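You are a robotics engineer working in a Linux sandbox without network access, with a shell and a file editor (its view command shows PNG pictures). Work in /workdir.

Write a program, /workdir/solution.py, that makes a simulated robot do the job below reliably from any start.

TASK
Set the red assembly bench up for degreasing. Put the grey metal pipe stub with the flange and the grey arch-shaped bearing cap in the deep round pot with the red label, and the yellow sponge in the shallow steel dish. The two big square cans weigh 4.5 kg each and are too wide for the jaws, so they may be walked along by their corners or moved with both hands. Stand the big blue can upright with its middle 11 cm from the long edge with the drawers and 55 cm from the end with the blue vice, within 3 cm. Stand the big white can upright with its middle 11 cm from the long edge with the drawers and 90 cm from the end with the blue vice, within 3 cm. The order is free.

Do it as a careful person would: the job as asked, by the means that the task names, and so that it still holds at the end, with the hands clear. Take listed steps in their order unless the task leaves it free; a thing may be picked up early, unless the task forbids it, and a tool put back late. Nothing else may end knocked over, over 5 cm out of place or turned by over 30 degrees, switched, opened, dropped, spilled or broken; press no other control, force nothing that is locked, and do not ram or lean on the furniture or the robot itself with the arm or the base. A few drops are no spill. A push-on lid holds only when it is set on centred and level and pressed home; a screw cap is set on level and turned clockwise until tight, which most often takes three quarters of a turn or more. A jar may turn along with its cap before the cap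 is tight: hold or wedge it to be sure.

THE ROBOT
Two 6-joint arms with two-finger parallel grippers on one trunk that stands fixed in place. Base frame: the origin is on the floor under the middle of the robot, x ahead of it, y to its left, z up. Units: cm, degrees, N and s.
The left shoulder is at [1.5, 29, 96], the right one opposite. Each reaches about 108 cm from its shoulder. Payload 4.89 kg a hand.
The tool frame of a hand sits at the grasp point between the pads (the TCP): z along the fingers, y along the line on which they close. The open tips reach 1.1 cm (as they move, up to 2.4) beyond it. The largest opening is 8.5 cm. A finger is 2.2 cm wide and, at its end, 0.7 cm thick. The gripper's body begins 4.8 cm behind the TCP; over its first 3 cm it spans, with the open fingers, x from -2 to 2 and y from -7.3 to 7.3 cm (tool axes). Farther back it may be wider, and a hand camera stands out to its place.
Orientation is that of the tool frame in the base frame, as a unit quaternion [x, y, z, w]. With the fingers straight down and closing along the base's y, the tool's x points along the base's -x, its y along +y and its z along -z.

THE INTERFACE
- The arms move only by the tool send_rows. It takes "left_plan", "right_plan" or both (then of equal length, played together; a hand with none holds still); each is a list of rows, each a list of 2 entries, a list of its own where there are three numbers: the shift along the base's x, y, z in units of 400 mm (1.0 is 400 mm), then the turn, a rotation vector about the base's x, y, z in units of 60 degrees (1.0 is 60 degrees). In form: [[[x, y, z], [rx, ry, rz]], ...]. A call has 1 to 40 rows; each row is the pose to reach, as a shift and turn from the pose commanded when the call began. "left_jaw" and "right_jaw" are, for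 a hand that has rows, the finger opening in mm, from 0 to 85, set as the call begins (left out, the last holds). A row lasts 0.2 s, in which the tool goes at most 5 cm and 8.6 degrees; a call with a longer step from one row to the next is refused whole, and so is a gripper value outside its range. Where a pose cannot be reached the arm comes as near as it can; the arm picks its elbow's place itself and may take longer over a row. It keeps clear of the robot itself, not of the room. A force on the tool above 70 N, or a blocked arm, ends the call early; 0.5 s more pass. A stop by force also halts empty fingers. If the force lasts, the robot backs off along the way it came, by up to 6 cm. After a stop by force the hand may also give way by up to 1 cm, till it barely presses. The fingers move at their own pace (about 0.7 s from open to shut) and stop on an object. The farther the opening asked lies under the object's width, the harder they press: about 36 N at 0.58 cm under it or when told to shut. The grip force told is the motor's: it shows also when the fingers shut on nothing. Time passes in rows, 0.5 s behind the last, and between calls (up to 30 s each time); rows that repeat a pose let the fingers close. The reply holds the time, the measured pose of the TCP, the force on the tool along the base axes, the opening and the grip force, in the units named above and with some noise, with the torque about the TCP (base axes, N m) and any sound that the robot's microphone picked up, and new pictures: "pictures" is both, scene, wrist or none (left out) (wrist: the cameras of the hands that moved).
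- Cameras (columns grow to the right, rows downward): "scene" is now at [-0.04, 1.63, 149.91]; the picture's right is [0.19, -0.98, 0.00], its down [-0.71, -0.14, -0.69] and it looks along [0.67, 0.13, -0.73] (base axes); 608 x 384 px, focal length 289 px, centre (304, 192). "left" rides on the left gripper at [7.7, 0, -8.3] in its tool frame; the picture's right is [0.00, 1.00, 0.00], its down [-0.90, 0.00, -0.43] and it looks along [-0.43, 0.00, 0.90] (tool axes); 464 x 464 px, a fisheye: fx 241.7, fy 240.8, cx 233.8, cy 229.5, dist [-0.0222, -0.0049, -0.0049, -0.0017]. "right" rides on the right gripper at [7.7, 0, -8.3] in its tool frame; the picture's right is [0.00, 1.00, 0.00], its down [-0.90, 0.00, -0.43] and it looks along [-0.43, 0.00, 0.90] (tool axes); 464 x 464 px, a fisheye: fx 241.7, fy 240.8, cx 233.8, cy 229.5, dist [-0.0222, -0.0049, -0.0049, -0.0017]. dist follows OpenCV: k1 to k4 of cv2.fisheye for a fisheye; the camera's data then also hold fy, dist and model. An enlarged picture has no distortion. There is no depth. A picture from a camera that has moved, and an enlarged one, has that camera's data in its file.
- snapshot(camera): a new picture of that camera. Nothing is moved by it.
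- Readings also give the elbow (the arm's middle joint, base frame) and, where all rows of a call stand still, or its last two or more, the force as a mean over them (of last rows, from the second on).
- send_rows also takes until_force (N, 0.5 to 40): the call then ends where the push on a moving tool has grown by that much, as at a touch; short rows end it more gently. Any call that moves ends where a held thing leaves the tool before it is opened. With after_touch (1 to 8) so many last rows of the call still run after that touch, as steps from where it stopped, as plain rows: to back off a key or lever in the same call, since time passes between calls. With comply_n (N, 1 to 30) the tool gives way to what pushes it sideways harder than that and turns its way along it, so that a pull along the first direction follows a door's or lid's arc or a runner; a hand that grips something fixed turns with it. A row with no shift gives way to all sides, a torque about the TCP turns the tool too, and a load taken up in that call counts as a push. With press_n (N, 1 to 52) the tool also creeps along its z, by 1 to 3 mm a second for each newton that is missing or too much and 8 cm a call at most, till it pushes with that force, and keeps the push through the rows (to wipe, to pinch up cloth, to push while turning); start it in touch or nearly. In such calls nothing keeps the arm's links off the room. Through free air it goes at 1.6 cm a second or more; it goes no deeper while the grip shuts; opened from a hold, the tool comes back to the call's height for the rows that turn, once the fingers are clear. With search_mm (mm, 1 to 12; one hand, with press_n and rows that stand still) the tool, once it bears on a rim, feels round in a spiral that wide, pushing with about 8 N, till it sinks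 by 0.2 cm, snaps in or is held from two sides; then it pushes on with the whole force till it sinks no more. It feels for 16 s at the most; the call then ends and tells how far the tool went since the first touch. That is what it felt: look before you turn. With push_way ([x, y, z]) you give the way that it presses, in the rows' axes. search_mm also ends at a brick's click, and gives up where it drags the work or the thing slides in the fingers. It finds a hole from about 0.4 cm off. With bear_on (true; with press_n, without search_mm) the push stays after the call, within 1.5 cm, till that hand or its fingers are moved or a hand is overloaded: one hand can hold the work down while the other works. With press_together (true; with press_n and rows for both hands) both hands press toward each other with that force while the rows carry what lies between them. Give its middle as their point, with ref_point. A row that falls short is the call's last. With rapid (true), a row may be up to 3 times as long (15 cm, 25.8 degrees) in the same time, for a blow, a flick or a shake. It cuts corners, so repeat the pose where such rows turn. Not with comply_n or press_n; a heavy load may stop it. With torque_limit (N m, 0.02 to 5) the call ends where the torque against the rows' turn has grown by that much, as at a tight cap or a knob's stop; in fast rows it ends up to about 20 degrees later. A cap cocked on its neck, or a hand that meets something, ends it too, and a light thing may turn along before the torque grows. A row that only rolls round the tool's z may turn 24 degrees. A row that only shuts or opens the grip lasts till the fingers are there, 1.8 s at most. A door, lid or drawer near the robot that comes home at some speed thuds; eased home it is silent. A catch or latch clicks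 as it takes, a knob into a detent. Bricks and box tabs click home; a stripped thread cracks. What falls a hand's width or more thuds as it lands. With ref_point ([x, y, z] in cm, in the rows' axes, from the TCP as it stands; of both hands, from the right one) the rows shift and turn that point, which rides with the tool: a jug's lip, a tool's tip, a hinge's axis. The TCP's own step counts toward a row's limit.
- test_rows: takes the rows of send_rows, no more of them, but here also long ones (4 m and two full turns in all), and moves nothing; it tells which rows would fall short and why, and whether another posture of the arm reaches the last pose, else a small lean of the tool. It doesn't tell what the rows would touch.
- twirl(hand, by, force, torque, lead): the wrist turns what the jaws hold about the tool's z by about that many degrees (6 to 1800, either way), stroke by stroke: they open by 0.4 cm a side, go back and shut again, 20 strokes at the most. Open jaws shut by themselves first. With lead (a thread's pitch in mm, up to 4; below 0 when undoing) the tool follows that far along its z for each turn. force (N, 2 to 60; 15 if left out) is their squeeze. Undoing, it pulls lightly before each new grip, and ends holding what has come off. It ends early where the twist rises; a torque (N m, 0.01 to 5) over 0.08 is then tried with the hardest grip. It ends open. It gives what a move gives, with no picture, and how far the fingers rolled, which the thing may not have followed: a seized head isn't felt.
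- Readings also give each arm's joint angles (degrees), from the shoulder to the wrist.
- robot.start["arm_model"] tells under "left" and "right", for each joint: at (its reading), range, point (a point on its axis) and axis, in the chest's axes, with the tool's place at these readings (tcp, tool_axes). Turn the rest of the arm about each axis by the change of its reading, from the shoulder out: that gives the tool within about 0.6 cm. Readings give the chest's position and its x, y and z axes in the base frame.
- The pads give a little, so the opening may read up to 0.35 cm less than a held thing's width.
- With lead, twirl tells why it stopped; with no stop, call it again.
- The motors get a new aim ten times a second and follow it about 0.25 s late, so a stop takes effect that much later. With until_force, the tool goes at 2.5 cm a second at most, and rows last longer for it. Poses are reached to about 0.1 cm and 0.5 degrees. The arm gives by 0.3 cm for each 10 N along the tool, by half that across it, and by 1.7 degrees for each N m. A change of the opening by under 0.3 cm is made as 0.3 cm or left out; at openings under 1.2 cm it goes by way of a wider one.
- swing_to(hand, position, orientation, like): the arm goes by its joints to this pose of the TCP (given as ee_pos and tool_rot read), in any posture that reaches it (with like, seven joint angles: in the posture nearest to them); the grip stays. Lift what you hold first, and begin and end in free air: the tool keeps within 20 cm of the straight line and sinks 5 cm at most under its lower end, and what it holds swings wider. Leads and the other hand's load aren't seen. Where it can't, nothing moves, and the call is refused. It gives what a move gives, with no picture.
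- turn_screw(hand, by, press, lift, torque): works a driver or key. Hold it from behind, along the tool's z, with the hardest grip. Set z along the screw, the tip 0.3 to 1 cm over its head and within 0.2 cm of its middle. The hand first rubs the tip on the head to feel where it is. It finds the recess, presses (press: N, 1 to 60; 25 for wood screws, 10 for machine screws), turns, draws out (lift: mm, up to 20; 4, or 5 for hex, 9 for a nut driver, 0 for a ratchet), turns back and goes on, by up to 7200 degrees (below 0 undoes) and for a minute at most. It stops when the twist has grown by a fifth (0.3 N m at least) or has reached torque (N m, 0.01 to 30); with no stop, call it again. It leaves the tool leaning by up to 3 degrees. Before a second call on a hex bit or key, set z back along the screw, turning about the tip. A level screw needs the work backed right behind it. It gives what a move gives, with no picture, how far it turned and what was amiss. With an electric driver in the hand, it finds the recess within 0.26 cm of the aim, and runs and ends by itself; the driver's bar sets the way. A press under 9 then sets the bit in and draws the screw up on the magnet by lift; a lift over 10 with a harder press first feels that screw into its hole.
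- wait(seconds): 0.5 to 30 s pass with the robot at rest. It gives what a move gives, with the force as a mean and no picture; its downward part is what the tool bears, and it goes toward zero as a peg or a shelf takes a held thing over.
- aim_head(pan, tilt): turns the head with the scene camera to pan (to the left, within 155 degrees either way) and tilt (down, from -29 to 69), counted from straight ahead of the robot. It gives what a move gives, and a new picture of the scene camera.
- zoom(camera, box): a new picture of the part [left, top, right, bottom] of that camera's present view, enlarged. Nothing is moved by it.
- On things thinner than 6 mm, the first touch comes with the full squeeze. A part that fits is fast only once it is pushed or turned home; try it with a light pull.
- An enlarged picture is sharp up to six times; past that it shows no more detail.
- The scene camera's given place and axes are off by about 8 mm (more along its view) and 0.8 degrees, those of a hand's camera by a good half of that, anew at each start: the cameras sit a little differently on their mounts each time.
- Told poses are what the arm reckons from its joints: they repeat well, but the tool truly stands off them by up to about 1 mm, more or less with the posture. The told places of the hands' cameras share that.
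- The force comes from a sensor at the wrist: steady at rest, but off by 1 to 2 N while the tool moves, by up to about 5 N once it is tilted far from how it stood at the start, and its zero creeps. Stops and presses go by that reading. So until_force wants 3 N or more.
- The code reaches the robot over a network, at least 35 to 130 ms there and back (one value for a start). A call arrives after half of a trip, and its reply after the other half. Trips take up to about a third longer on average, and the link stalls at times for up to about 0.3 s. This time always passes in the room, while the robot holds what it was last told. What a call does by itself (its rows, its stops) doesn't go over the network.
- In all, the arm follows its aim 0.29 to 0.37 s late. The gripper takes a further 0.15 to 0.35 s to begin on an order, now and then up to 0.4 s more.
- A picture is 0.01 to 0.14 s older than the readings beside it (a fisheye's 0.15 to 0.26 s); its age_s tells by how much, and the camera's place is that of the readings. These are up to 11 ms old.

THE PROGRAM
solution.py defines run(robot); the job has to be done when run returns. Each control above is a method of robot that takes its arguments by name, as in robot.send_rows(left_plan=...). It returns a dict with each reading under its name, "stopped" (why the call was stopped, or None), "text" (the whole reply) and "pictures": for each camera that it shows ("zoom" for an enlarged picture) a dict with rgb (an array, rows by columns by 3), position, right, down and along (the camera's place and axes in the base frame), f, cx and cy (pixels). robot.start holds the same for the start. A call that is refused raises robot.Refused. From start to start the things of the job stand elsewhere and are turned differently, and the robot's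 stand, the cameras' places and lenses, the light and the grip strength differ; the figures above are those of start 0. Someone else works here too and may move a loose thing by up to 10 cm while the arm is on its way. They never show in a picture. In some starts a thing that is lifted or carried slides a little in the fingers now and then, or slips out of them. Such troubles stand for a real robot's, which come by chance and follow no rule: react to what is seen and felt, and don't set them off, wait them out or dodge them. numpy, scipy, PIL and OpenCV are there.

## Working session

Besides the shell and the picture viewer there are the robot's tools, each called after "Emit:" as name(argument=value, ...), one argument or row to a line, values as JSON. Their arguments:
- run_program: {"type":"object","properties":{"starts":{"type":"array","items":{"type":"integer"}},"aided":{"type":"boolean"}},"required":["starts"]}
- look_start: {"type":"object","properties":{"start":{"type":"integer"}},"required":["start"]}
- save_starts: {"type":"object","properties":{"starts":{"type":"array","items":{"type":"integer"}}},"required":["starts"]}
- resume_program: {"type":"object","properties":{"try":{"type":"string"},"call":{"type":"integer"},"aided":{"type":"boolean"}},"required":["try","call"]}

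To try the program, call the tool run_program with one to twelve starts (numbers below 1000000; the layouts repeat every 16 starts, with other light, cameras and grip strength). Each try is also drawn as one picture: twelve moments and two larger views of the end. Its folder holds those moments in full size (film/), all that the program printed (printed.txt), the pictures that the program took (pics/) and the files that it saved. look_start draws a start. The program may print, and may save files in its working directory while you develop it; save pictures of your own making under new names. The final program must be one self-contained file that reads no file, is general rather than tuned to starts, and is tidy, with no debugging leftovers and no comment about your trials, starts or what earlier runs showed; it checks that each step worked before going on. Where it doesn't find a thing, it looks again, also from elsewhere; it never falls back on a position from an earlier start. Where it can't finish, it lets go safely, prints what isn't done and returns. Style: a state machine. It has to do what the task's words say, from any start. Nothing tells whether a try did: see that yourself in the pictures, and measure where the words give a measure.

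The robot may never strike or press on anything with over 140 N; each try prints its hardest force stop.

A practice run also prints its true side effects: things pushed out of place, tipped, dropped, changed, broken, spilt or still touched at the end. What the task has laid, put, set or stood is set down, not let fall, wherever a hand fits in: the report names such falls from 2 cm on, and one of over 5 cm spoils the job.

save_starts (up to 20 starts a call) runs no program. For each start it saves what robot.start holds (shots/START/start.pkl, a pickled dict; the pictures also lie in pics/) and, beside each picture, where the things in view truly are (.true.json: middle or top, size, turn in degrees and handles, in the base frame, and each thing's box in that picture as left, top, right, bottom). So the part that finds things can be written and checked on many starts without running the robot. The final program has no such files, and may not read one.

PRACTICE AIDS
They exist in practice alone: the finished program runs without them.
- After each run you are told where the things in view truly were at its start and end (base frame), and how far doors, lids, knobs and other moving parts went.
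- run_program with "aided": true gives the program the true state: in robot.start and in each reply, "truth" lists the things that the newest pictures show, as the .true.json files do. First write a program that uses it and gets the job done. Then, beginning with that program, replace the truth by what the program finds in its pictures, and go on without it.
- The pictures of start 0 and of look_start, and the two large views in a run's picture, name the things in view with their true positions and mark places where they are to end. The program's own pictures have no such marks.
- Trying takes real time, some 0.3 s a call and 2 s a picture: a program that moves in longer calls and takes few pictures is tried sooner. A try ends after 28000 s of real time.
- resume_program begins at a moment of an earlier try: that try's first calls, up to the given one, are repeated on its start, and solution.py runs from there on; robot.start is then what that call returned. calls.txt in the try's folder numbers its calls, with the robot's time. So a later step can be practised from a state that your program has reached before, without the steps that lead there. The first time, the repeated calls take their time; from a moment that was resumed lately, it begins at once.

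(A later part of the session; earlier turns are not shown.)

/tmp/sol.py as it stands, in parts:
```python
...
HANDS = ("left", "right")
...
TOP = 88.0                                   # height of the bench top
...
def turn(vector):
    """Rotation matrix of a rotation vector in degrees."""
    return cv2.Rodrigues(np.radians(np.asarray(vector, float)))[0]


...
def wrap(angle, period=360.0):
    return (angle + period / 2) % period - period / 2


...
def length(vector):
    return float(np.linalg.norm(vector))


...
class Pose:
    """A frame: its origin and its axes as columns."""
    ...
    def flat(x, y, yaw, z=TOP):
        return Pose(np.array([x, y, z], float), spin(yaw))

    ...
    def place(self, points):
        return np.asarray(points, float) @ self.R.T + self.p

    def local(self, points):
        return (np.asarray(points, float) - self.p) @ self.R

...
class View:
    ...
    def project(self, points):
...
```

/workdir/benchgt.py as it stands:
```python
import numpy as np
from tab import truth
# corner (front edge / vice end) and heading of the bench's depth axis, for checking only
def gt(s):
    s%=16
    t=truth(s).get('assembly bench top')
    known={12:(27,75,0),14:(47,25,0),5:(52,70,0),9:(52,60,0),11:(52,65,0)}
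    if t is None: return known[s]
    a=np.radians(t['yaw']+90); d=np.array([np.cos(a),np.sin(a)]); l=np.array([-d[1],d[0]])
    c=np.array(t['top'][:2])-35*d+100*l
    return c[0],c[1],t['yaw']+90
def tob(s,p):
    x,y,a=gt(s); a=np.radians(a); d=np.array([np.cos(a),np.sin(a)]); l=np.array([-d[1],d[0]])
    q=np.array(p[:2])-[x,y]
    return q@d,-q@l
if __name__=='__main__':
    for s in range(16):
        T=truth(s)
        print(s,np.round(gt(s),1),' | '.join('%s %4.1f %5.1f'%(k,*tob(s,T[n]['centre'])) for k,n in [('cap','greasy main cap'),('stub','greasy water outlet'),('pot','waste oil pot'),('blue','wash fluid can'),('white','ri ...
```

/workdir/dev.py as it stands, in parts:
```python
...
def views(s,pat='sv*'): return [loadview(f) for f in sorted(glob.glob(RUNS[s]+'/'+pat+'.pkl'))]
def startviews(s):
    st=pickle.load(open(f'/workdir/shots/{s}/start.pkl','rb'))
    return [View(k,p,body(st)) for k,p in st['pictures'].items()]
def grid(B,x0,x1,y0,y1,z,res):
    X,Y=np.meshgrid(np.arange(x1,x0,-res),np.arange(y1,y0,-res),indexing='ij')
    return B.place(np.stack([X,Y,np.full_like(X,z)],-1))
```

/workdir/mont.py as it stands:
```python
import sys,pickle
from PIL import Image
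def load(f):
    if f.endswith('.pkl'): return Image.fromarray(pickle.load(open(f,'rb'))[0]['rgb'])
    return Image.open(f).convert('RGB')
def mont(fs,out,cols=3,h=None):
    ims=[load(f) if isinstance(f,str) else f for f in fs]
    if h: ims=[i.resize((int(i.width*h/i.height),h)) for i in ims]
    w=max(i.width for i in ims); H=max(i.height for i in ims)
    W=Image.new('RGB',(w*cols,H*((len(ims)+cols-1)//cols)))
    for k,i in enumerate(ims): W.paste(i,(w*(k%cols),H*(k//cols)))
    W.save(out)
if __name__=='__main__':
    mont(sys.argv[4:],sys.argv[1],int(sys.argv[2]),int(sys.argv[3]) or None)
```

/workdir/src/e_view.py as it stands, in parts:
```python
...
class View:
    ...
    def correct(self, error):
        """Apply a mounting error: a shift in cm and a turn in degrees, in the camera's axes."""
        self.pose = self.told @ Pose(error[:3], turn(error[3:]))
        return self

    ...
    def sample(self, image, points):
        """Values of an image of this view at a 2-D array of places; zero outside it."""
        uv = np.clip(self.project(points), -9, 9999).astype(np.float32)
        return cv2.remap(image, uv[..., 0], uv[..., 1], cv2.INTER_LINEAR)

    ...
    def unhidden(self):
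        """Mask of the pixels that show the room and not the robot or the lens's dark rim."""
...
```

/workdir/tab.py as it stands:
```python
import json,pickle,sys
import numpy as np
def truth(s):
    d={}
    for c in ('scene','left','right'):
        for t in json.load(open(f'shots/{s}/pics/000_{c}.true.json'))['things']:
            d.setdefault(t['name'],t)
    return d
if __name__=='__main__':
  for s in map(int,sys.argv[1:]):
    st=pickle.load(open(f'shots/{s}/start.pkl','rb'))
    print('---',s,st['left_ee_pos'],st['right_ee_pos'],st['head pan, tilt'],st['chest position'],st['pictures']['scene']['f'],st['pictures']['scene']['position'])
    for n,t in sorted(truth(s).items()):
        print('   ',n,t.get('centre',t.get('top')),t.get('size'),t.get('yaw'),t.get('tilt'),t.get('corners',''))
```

```bash
cd /workdir; cat >> src/e_view.py <<'E'


def ramp(values, low, high):
    return np.clip((values - low) / (high - low), 0, 1).astype(np.float32)


def log_colours(rgb):
    """Red over green, blue over green and brightness, as logarithms."""
    logs = np.log(cv2.GaussianBlur(rgb.astype(np.float32), (0, 0), 0.7) + 4)
    return np.dstack([logs[..., 0] - logs[..., 1], logs[..., 2] - logs[..., 1], logs[..., 1]])


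def wood_colour(views):
    """The bench top's colour as one camera renders it: the warmest of the common dull colours."""
    pixels = np.vstack([log_colours(view.rgb)[view.unhidden() > 0][::3] for view in views])
    red, blue, light = pixels.T
    pixels = pixels[(np.abs(red + blue) < 0.25) & (np.abs(red - blue - 0.3) < 0.45) & (light > 3.7)]
    warmth = pixels[:, 0] - pixels[:, 1]
    mode = np.percentile(warmth, 90)
    for _ in range(10):
        mode = np.median(warmth[np.abs(warmth - mode) < 0.1])
    return np.median(pixels[np.abs(warmth - mode) < 0.1], 0)


class Colours:
    """Soft masks of a view's colours, judged against the bench top's brown."""

    def __init__(self, view, wood):
        red, blue, light = np.moveaxis(log_colours(view.rgb) - wood.astype(np.float32), 2, 0)
        warm, green = 1 + (red - blue) / 0.33, -(red + blue) / 2      # grey is 0, 0; wood is 1, 0
        dull, lit = ramp(np.abs(green), 0.2, 0.1), ramp(light, -1.5, -1.0)
        self.light = light
        self.wood = ramp(warm, 0.3, 0.7) * ramp(warm, 2.0, 1.6) * dull * lit
        self.grey = ramp(warm, 0.7, 0.3) * ramp(warm, -1.0, -0.5) * dull * lit
        self.white = self.grey * ramp(light, 0.25, 0.55)
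        self.blue = ramp(warm, -0.6, -1.2) * ramp(green, 0.2, 0.1) * lit
        self.not_wood = 1 - self.wood
        self.sponge = ramp(green, 0.15, 0.33) * ramp(blue, 0.15, 0.0) * lit
        self.black = ramp(light, -0.8, -1.3)
        self.pot = np.maximum(ramp(light, -0.6, -1.1), ramp(green, -0.2, -0.4))
        self.screw_cap = ramp(warm, -0.9, -0.5) * ramp(light, 0.55, 0.3)


def lattice(frame, xs, ys, height=0.0):
    """Places on a level grid of a frame; rows run along its x, columns along its y."""
    x, y = np.meshgrid(xs, ys, indexing="ij")
    return frame.place(np.dstack([x, y, np.full(x.shape, height)]))


# ---------------------------------------------------------------- the bench and the cameras
# The bench frame has its origin at the top's corner between the drawer edge and the vice end,
# x into the bench, and y along the drawer edge out beyond the vice end.

def rough_bench(views):
    """The bench frame to a few cm: where the wood begins, seen from the robot, and where it ends."""
    axis = np.arange(-160.0, 160.0)
    places = lattice(Pose.flat(0, 0, 0), axis, axis)
    wood, seen = np.zeros(places.shape[:2], np.float32), np.zeros(places.shape[:2], np.float32)
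    for view in views:
        shown = view.sample(view.unhidden(), places) * (np.hypot(*places[..., :2].T).T < 150)
        wood += shown * view.sample(view.colours.wood, places)
        seen += shown
    wood, seen = wood / np.maximum(seen, 1), np.minimum(seen, 1)
    best = (0.0, None)
    for yaw in range(-90, 91):
        warp = cv2.getRotationMatrix2D((160, 160), -yaw, 1.0)
        w, s = (cv2.warpAffine(image, warp, (320, 320))[160:] for image in (wood, seen))
        total = np.cumsum(w.sum(1))
        step = (total[16:] - total[8:-8]) - 2 * (total[8:-8] - total[:-16])
        front = int(step.argmax()) + 9
        if step.max() > best[0]:
            end = int(np.cumsum((w - 0.12 * s)[front:front + 40].sum(0)).argmax()) - 160
            best = (step.max(), Pose.flat(0, 0, yaw) @ Pose.flat(front, end, 0, 0))
    return best[1] if best[0] > 150 else None


def grain_matches(first, second, bench):
    """Pairs of places where two views put the same patch of the top's grain."""
    res, half, reach = 0.25, 12, 10
    places = lattice(bench, np.arange(-3, 42, res), np.arange(-135, 3, res))
    grains, masks = [], []
    for view in (first, second):
        steep = (view.pose.p[2] - TOP) / np.linalg.norm(places - view.pose.p, axis=2) > 0.62
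        bare = view.sample(cv2.GaussianBlur(view.colours.wood, (0, 0), 2), places) > 0.8
        mask = (bare & steep & (view.sample(view.unhidden(), places) > 0)).astype(np.float32)
        light = view.sample(view.colours.light, places) * mask
        smooth = [cv2.GaussianBlur(light, (0, 0), s) / (cv2.GaussianBlur(mask, (0, 0), s) + 1e-4)
                  for s in (1.0, 5.0)]
        grains.append((smooth[0] - smooth[1]) * mask)
        masks.append(cv2.blur(mask, (2 * half + 1, 2 * half + 1)))
    pairs, wide = [], half + reach
    for i, j in itertools.product(*(range(wide, n - wide, half) for n in places.shape[:2])):
        if min(masks[0][i, j], masks[1][i, j]) < 0.93:
            continue
        fit = cv2.matchTemplate(grains[1][i - wide:i + wide + 1, j - wide:j + wide + 1],
                                grains[0][i - half:i + half + 1, j - half:j + half + 1],
                                cv2.TM_CCOEFF_NORMED)
        a, b = np.unravel_index(fit.argmax(), fit.shape)
        if fit[a, b] > 0.6 and 0 < min(a, b) and max(a, b) < 2 * reach:
            shift = [k - reach + (c[0] - c[2]) / (2 * (c[0] - 2 * c[1] + c[2]) - 1e-9)
                     for k, c in ((a, fit[a - 1:a + 2, b]), (b, fit[a, b - 1:b + 2]))]
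            pairs.append((places[i, j], places[i, j] + bench.R[:, :2] @ shift * res))
    return np.reshape(pairs, (-1, 2, 3))


def mounting_errors(views, bench):
    """Each hand camera's mounting error, such that all views agree on the top's grain."""
    sights = []
    for first, second in itertools.combinations(views, 2):
        pairs = grain_matches(first, second, bench)
        if len(pairs):
            sights.append([(view, view.pose.local(pairs[:, k]))
                           for k, view in enumerate((first, second))])

    def on_top(view, rays, errors):
        error = errors.reshape(2, 6)[HANDS.index(view.name)]
        pose = view.told @ Pose(error[:3], turn(error[3:]))
        rays = rays @ pose.R.T
        return pose.p[:2] + rays[:, :2] * (TOP - pose.p[2]) / rays[:, 2:]

    def residuals(errors):
        gaps = [(on_top(*a, errors) - on_top(*b, errors)).ravel() / 0.12 for a, b in sights]
        return np.concatenate(gaps + [errors / 0.4])

    errors = least_squares(residuals, np.zeros(12), loss="soft_l1").x
    errors = least_squares(residuals, errors, loss="cauchy").x
    return dict(zip(HANDS, errors.reshape(2, 6)))


def outline_points(view, bench, axis, reach):
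    """Places where the wood ends at the drawer edge (axis 0) or at the vice end (axis 1)."""
    outward = (-1, 1)[axis]
    if bench.local(view.pose.p)[axis] * outward > -2:
        return np.zeros((0, 3))                    # from outside, the top's side blurs its edge
    across = np.arange(-reach - 1.5, reach + 1.5, 0.1) * outward
    if axis == 0:
        places = lattice(bench, across, np.arange(-140.0, -15.0)).swapaxes(0, 1).copy()
    else:
        places = lattice(bench, np.arange(2.0, 60.0), across)
    wood, light, shown = (view.sample(image, places) for image in
                          (view.colours.wood, view.colours.light, view.unhidden()))
    points = []
    for row in np.flatnonzero(shown.all(1)):
        step = np.convolve(wood[row], np.repeat([-1, 1], 15) / 15, "valid")
        k = int(step.argmax()) + 15
        rise = np.diff(np.exp(light[row, k - 6:k + 7])).clip(0) ** 2
        near = length(places[row, k] - view.pose.p) < 85
        if step.max() > 0.7 and near and light[row, k + 8] > light[row, k - 8] + 0.15:
            offset = np.average(np.arange(12) - 5.5, weights=rise + 1e-9)
            points.append(places[row, k] + offset * (places[row, 1] - places[row, 0]))
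    return np.reshape(points, (-1, 3))


def exact_bench(views, bench):
    """The bench frame fitted to its two edges, and whether both were seen well."""
    for reach in (7.0, 2.0):
        edges = [bench.local(np.vstack([outline_points(view, bench, axis, reach) for view in views]))
                 for axis in (0, 1)]

        def gaps(x, edges=edges):
            frame = Pose.flat(*x, 0)
            return [frame.local(points)[:, axis] for axis, points in enumerate(edges)]

        x = [np.median(points[:, axis]) if len(points) else 0 for axis, points in enumerate(edges)]
        x = least_squares(lambda x: np.concatenate(gaps(x) + [1e-3 * x]), x + [0],
                          loss="soft_l1", f_scale=0.2).x
        bench = bench @ Pose.flat(*x, 0)
    front, end = (int((np.abs(gap) < 0.5).sum()) for gap in gaps(x))
    return bench, front >= 40 and end >= 10
E
cat >> dev.py <<'E'
def tint(vs):
    W={}
    for n in set(v.name for v in vs):
        W[n]=wood_colour([v for v in vs if v.name==n])
    for v in vs: v.colours=Colours(v,W[v.name])
    return W
def berr(s,B): G=Pose.flat(*gt(s)); return np.r_[G.local(B.p)[:2],wrap(B.yaw-G.yaw)]
E
cat > t1.py <<'E'
from dev import *
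import time
for s in range(16):
    sv=startviews(s); W0=tint(sv); B=rough_bench(sv)
    vs=views(s); W=tint(vs); t=time.time()
    B1,ok1=exact_bench(vs,B)
    n=sum(len(grain_matches(a,b,B1)) for a,b in itertools.combinations(vs,2))
    E=mounting_errors(vs,B1)
    for v in vs: v.correct(E[v.name])
    B2,ok=exact_bench(vs,B1)
    print(s,berr(s,B),berr(s,B1),berr(s,B2),ok,n,E['left'],E['right'],'%.1f'%(time.time()-t), (W0['right']-W['right']))
    pickle.dump((E,W),open(f'/tmp/cal{s}.pkl','wb'))
E
python3 t1.py
```

```text
0 [-2.  0.  0.] [-0.39 -0.17  0.07] [ 0.1  -0.16 -0.26] True 613 [ 0.61  0.2   1.    0.57 -0.32  0.04] [-0.36 -0.16 -0.19  0.45 -0.47  0.14] 3.3 [-0.    0.01 -0.02]
1 [-2.7  -0.85 -1.  ] [-0.49  0.48  0.5 ] [-0.11  0.05 -0.08] True 804 [-0.01 -0.15  0.47 -0.03 -0.69  0.25] [ 0.01 -0.08 -1.43 -0.13 -0.3   0.16] 3.4 [0.   0.   0.01]
2 [-1.72 -1.87 -1.  ] [-0.38 -0.89  0.11] [ 0.09 -0.04  0.01] True 842 [ 0.15  0.68  0.2  -0.14  0.22  0.13] [ 0.37  0.61 -1.39  0.19  0.35 -0.12] 3.3 [ 0.    0.01 -0.07]
3 [ -3. -10.   0.] [ -0.44 -15.74   0.06] [  0.24 -16.03  -0.17] False 494 [ 0.26  0.64 -0.32  0.25  0.38 -0.14] [-0.13  0.53  0.17  0.05 -0.49  0.11] 2.1 [-0.    0.02  0.02]
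4 [-3.1  -4.13  1.  ] [-0.48  0.23  0.3 ] [-0.1   0.12 -0.03] True 270 [0. 0. 0. 0. 0. 0.] [-0.05  0.06  0.15  0.28 -0.19  0.29] 1.5 [-0.   0.   0.1]
5 [-3. -2.  0.] [-0.04 -0.18 -0.23] [-0.07  0.07  0.09] True 507 [ 0.31  0.18 -0.06  0.45  0.31 -0.62] [-0.08  0.61  0.15  0.1  -0.14  0.3 ] 2.4 [ 0.    0.   -0.03]
6 [-1.99 -5.95  0.  ] [-0.72  1.69 -0.13] [ 0.03  0.   -0.09] True 350 [0. 0. 0. 0. 0. 0.] [ 0.29  0.31  0.89 -0.32 -0.35 -0.16] 1.4 [0.   0.   0.04]
7 [-3. -1.  0.] [-0.72 -0.31  0.24] [-0.26  0.24  0.21] True 259 [ 0.38  0.38  0.56 -0.05  0.01 -0.57] [ 0.38  0.36 -0.02  0.13 -0.48  0.08] 2.2 [ 0.    0.   -0.03]
8 [-2.68  0.06 -1.  ] [ 0.24 -0.52 -0.2 ] [ 0.18 -0.21 -0.06] True 164 [-0.01  0.61 -0.21  0.62  0.39  0.04] [ 0.19 -0.21 -0.26  0.06 -0.    0.43] 1.3 [-0.03  0.04  0.17]
9 [-2.89  3.15 -1.  ] [0.11 5.   0.19] [ 0.09  4.94 -0.18] True 515 [-0.52  0.2  -0.93 -0.   -0.16  0.75] [ 0.79 -0.86  0.08 -0.52 -0.45  0.22] 3.2 [ 0.04  0.05 -0.15]
10 [-5. -2.  0.] [ 0.67  0.58 -0.6 ] [ 0.23  0.24 -0.36] True 707 [-0.01 -0.07 -0.42  0.37 -0.18 -0.13] [-0.04  0.04  0.1  -0.36  0.06 -0.29] 2.4 [ 0.03 -0.07  0.29]
11 [-4.  0.  0.] [-0.06  4.41  0.06] [-0.15  4.79  0.01] True 360 [-0.07 -0.09 -0.73 -0.14  0.1  -0.17] [-0.43 -0.23 -0.45 -0.37 -0.05  0.1 ] 2.1 [ 0.04 -0.04 -0.23]
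12 [0. 1. 0.] [-0.14 -0.48  0.16] [-0.03 -0.35  0.04] True 1284 [-0.87 -0.06  0.13 -0.07  0.82  0.4 ] [ 0.08  0.09 -0.35  0.11 -0.14  0.28] 4.9 [ 0.05 -0.06  0.08]
13 [-3. -2.  0.] [ 0.21  0.26 -0.53] [ 0.19 -0.09 -0.13] True 458 [-0.21  0.49 -0.16 -0.15 -0.49 -0.03] [-0.12  1.22  0.17 -0.47  0.25 -0.08] 3.0 [-0.01  0.02 -0.03]
14 [-2. 74.  0.] [-0.78 74.01  0.38] [-0.07 74.01 -0.15] False 396 [-0.86  0.84 -1.35  0.8   0.83  0.42] [ 0.15  0.43 -0.92  0.5   0.02  0.85] 3.0 [-0.04  0.05 -0.22]
15 [-4.  1.  0.] [-0.47  0.51  0.39] [-0.19  0.01  0.04] True 296 [-0.13 -0.    0.15 -0.27 -0.88 -0.03] [ 0.29 -0.3  -0.33 -0.01 -0.03 -0.08] 2.1 [-0.05  0.1  -0.11]
```

```bash
cd /workdir; cat > t2.py <<'E'
from dev import *
ims=[]
for s in (3,14):
    sv=startviews(s); W0=tint(sv); B=Pose.flat(*gt(s)); G=grid(B,-15,55,-130,100,0,0.8); print(W0)
    for v in sv:
        m=v.sample(v.unhidden(),G); o=v.sample(v.rgb,G); o[m==0]//=3
        w=(v.sample(v.colours.wood,G)*m*255).astype(np.uint8)
        ims.append(Image.fromarray(np.vstack([o,np.dstack([w]*3)])))
for s,k in ((3,0),(9,0),(11,0)):
    v=views(s)[k]; print(v.file); G=grid(Pose.flat(*gt(s)),-5,60,-80,20,0,0.37); ims.append(Image.fromarray(v.sample(v.rgb,G)))
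mont(ims,'pics/a.png',3,260)
E
python3 t2.py
```

```text
{'scene': array([ 0.17, -0.21,  4.6 ], dtype=float32), 'right': array([ 0.19, -0.2 ,  4.42], dtype=float32), 'left': array([ 0.15, -0.17,  4.37], dtype=float32)}
{'scene': array([ 0.15, -0.14,  4.63], dtype=float32), 'right': array([ 0.14, -0.15,  4.38], dtype=float32), 'left': array([ 0.11, -0.05,  4.41], dtype=float32)}
svleft18
svleft18
svleft18
```

View /workdir/pics/a.png

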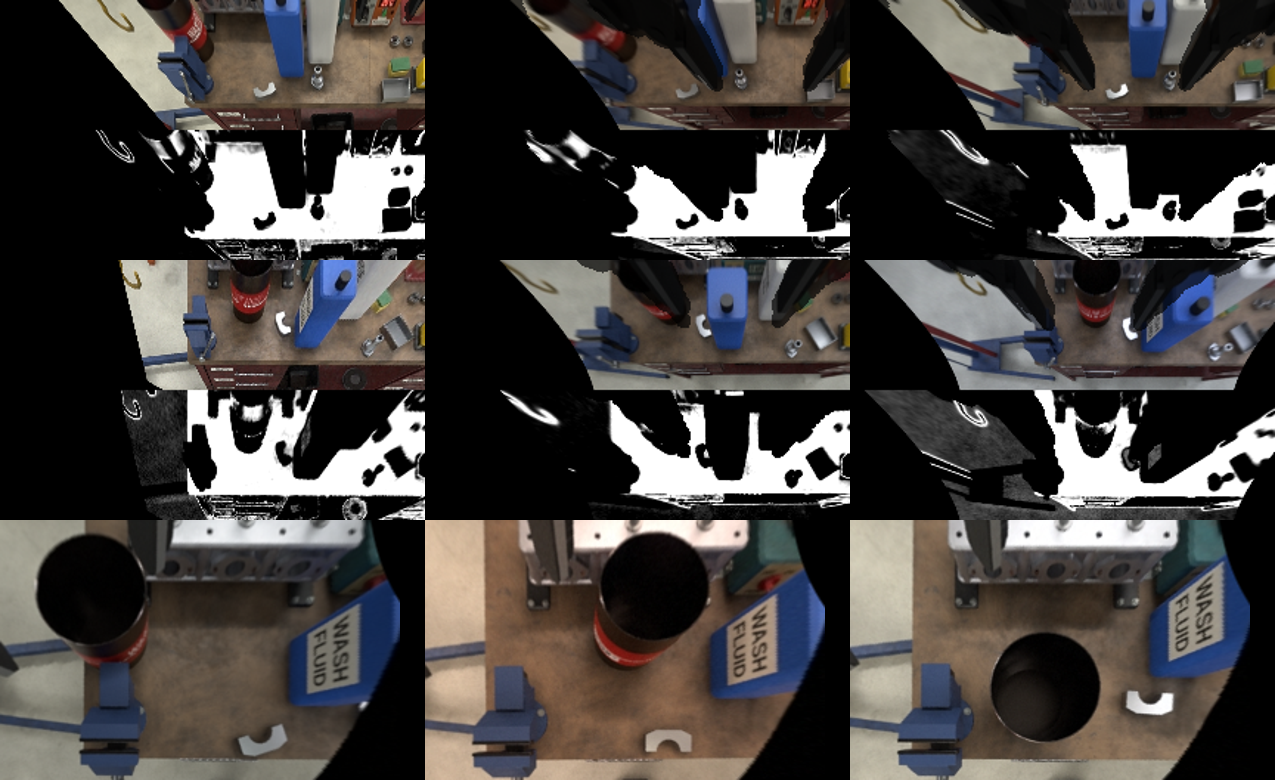

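```bash
cd /workdir; sed -i 's/9:(52,60,0),11:(52,65,0)/9:(52,65,0),11:(52,70,0)/' benchgt.py; cat >> dev.py <<'E'
def calviews(s,pat='[sh]v*'):
    E,W=pickle.load(open(f'/tmp/cal{s}.pkl','rb')); vs=views(s,pat)
    for v in vs: v.correct(E[v.name]); v.wood=W[v.name]; v.colours=Colours(v,W[v.name])
    return vs
E
cat > t2.py <<'E'
from dev import *
res=0.5; zs=np.arange(0,42,0.75)
xs=np.arange(62,-12,-res); ys=np.arange(6,-150,-res)
cost=np.zeros((len(zs),len(xs),len(ys)),np.float32); cnt=cost.copy(); col=np.zeros(cost.shape+(3,),np.float32); cw=cost.copy()
for s in range(16):
    B=Pose.flat(*gt(s)); vs=calviews(s)
    for v in vs: v.img=(log_colours(v.rgb)-v.wood).astype(np.float32); v.m=v.unhidden()
    for k,z in enumerate(zs):
        G=lattice(B,xs,ys,z); F=[];M=[]
        for v in vs:
            d=v.pose.p-G; st=d[...,2]/np.linalg.norm(d,axis=2)
            F.append(v.sample(v.img,G)); M.append(v.sample(v.m,G)*(st>(0.62 if z<15 else 0.1)))
        for a,b in itertools.combinations(range(len(vs)),2):
            if not 8<length(vs[a].pose.p-vs[b].pose.p)<45: continue
            m=M[a]*M[b]; d=np.abs(F[a]-F[b]); c=np.minimum(d[...,0]*2+d[...,1]*2+d[...,2]*0.5,0.5)
            cost[k]+=c*m; cnt[k]+=m
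        for f,m,v in zip(F,M,vs): col[k]+=v.sample(v.rgb,G)*m[...,None]; cw[k]+=m
C=np.array([cv2.GaussianBlur(c+0.5*3,(0,0),1.3)/cv2.GaussianBlur(n+3,(0,0),1.3) for c,n in zip(cost,cnt)])
K=C.argmin(0); H=zs[K]; I,J=np.indices(K.shape); rgb=(col[K,I,J]/(cw[K,I,J,None]+1e-6)).astype(np.uint8)
pickle.dump((xs,ys,H,rgb),open('/tmp/hm.pkl','wb'))
E
python3 t2.py; cat > t3.py <<'E'
from dev import *
xs,ys,H,rgb=pickle.load(open('/tmp/hm.pkl','rb')); S=5
h=cv2.applyColorMap(np.clip(H/24*255,0,255).astype(np.uint8),cv2.COLORMAP_TURBO)[...,::-1]
out=[]
for im in (rgb,h):
    im=cv2.resize(np.ascontiguousarray(im),None,fx=S,fy=S,interpolation=cv2.INTER_NEAREST)
    for u in range(-10,61,10): r=int((62-u)*2*S+S/2); im[r,::3]=255; cv2.putText(im,str(u),(2,r-2),0,0.45,(255,255,0),1)
    for v in range(0,150,10): c=int((6+v)*2*S+S/2); im[::3,c]=255; cv2.putText(im,str(v),(c+2,12),0,0.45,(255,255,0),1)
    out.append(im)
Image.fromarray(np.vstack(out)).save('pics/a.png')
for n,(u,v) in dict(vicejaw=(3,10),vicefix=(8,10),anvil=(19,10),vbase=(12,17),head=(45,30),tester=(43,73),heater=(43,100),torque=(14,130),torque2=(20,133),bear=(32,113),plate=(30,137)).items():
    i=np.abs(xs-u).argmin(); j=np.abs(ys+v).argmin(); print(n,np.median(H[i-2:i+3,j-2:j+3]),end='; ')
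E
python3 t3.py
```

```text
vicejaw 15.0; vicefix 13.5; anvil 10.5; vbase 0.0; head 15.0; tester 14.25; heater 15.0; torque 22.5; torque2 3.75; bear 9.0; plate 1.5; 
```

View /workdir/pics/a.png

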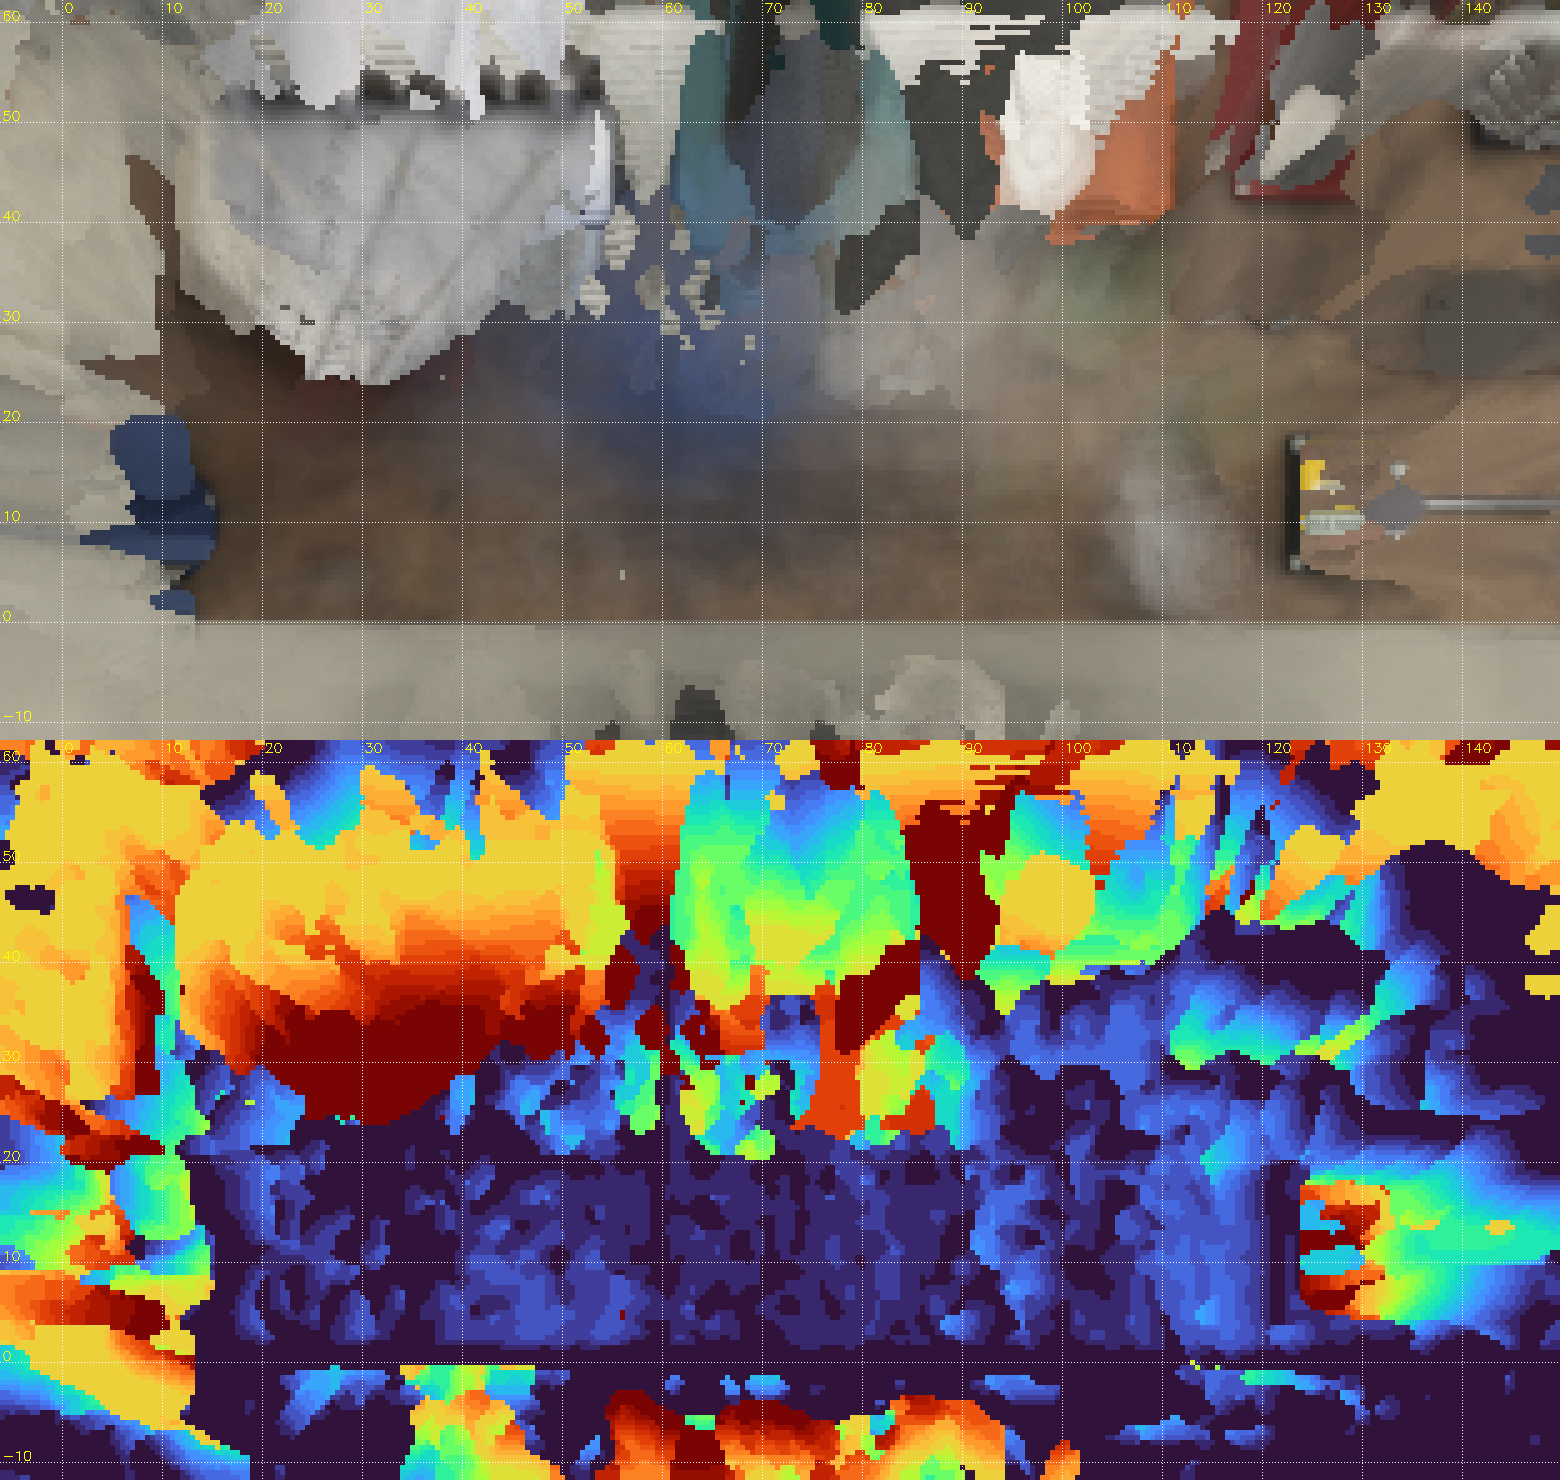

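```bash
cd /workdir; cat > src/d_world.py <<'E'


# ---------------------------------------------------------------- the things and the room

@dataclass(frozen=True)
class Block:
    """An upright box with rounded corners; a disc where the rounding is half its width."""
    pose: Pose
    size: tuple
    rounding: float = 0.0

    def outline(self, height=0.0, grown=0.0):
        angles = np.radians(np.arange(7.5, 360, 15))
        ring = np.column_stack([np.cos(angles), np.sin(angles)])
        points = (np.sign(ring) * (np.array(self.size[:2]) / 2 - self.rounding)
                  + ring * (self.rounding + grown))
        return self.pose.place(np.column_stack([points, np.full(len(points), height)]))

    def side_distance(self, points):
        q = np.abs(self.pose.local(points)[..., :2]) - np.array(self.size[:2]) / 2 + self.rounding
        return (np.linalg.norm(q.clip(0), axis=-1) + np.minimum(q.max(-1), 0)) - self.rounding

    def distance(self, points):
        side, over = self.side_distance(points), points[..., 2] - self.pose.p[2] - self.size[2]
        return np.hypot(side.clip(0), over.clip(0)) + np.minimum(np.maximum(side, over), 0)


# The bench's fittings, as keep-out boxes: cm from the drawer edge, cm from the vice end, height,
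# and the rounding of the corners.
FITTINGS = {
    "vice foot": (4.5, 17.5, 3.5, 16.5, 2.5, 6.5),
    "vice jaws": (1.5, 12.5, 4.5, 15.5, 13.5, 0),
    "vice anvil": (12, 21, 6.5, 13.5, 10.5, 0),
    "vice handle": (-6, 2, 3, 16, 15, 0),
    "cylinder head": (41, 62, 14.5, 54.5, 15, 0),
    "spark plugs": (43.5, 62, 17, 52, 20.5, 0),
    "head's left foot": (38, 42, 16, 21.5, 1.5, 0),
    "head's right foot": (38, 42, 47, 52.5, 1.5, 0),
    "vacuum tester": (40.5, 66, 62, 84, 11, 0),
    "vacuum switch": (38.5, 41, 65, 69, 7.5, 0),
    "vacuum clamp": (45, 66, 67, 80, 52, 0),
    "heater": (39.5, 60, 91, 110, 12, 0),
    "heater knobs": (37.7, 40, 92.5, 106, 8.5, 0),
    "packer": (42, 66, 116, 131, 46, 0),
    "near bearing": (29.3, 34.7, 110.8, 116.2, 1.5, 2.7),
    "far bearing": (29.3, 34.7, 117.8, 123.2, 1.5, 2.7),
    "torque tester's plate": (5, 19, 122, 140, 1.5, 0),
    "torque tester": (6, 18, 124, 140, 7.5, 0),
    "torque wrench": (6, 18, 129, 185, 13, 0),
    "far end's tools": (23, 66, 129.5, 200, 3, 0),
    "far end's jig": (42, 66, 131, 200, 35, 0),
}
SURROUNDINGS = {"back of the bench": (62, 90, -10, 200, 55, 0), "crane": (5, 90, -90, -17, 120, 0)}


def fitting_blocks(bench, table):
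    return [Block(bench @ Pose.flat((u0 + u1) / 2, -(v0 + v1) / 2, 0, 0), (u1 - u0, v1 - v0, h), r)
            for u0, u1, v0, v1, h, r in table.values()]
E
cat >> dev.py <<'E'
def drawblocks(v,blocks,S=2,col=(0,255,0)):
    im=cv2.resize(v.rgb,None,fx=S,fy=S,interpolation=cv2.INTER_CUBIC); im=(255*(im/255)**0.7).astype(np.uint8)
    def line(a,b):
        P=np.linspace(a,b,10)
        if (v.pose.local(P)[:,2]>3).all(): cv2.polylines(im,[((v.project(P)+.5)*S-.5).astype(np.int32)],False,col,1)
    for b in blocks:
        lo,hi=b.outline(0),b.outline(b.size[2])
        for k in range(24):
            line(lo[k],lo[k-1]); line(hi[k],hi[k-1])
            if k%6==3: line(lo[k],hi[k])
    return Image.fromarray(im)
E
cat > t2.py <<'E'
from dev import *
ims=[]
for s,n,box in ((2,'hv_pot',(200,60,900,700)),(12,'hv_cap',(230,150,930,790)),(2,'hv_sponge',(0,200,700,840)),(9,'hv_sponge',(50,150,750,790))):
    v=calviews(s,n)[0]; ims.append(drawblocks(v,fitting_blocks(Pose.flat(*gt(s)),FITTINGS)).crop(box))
mont(ims,'pics/a.png',2)
E
python3 t2.py
```

```text
(no output)
```

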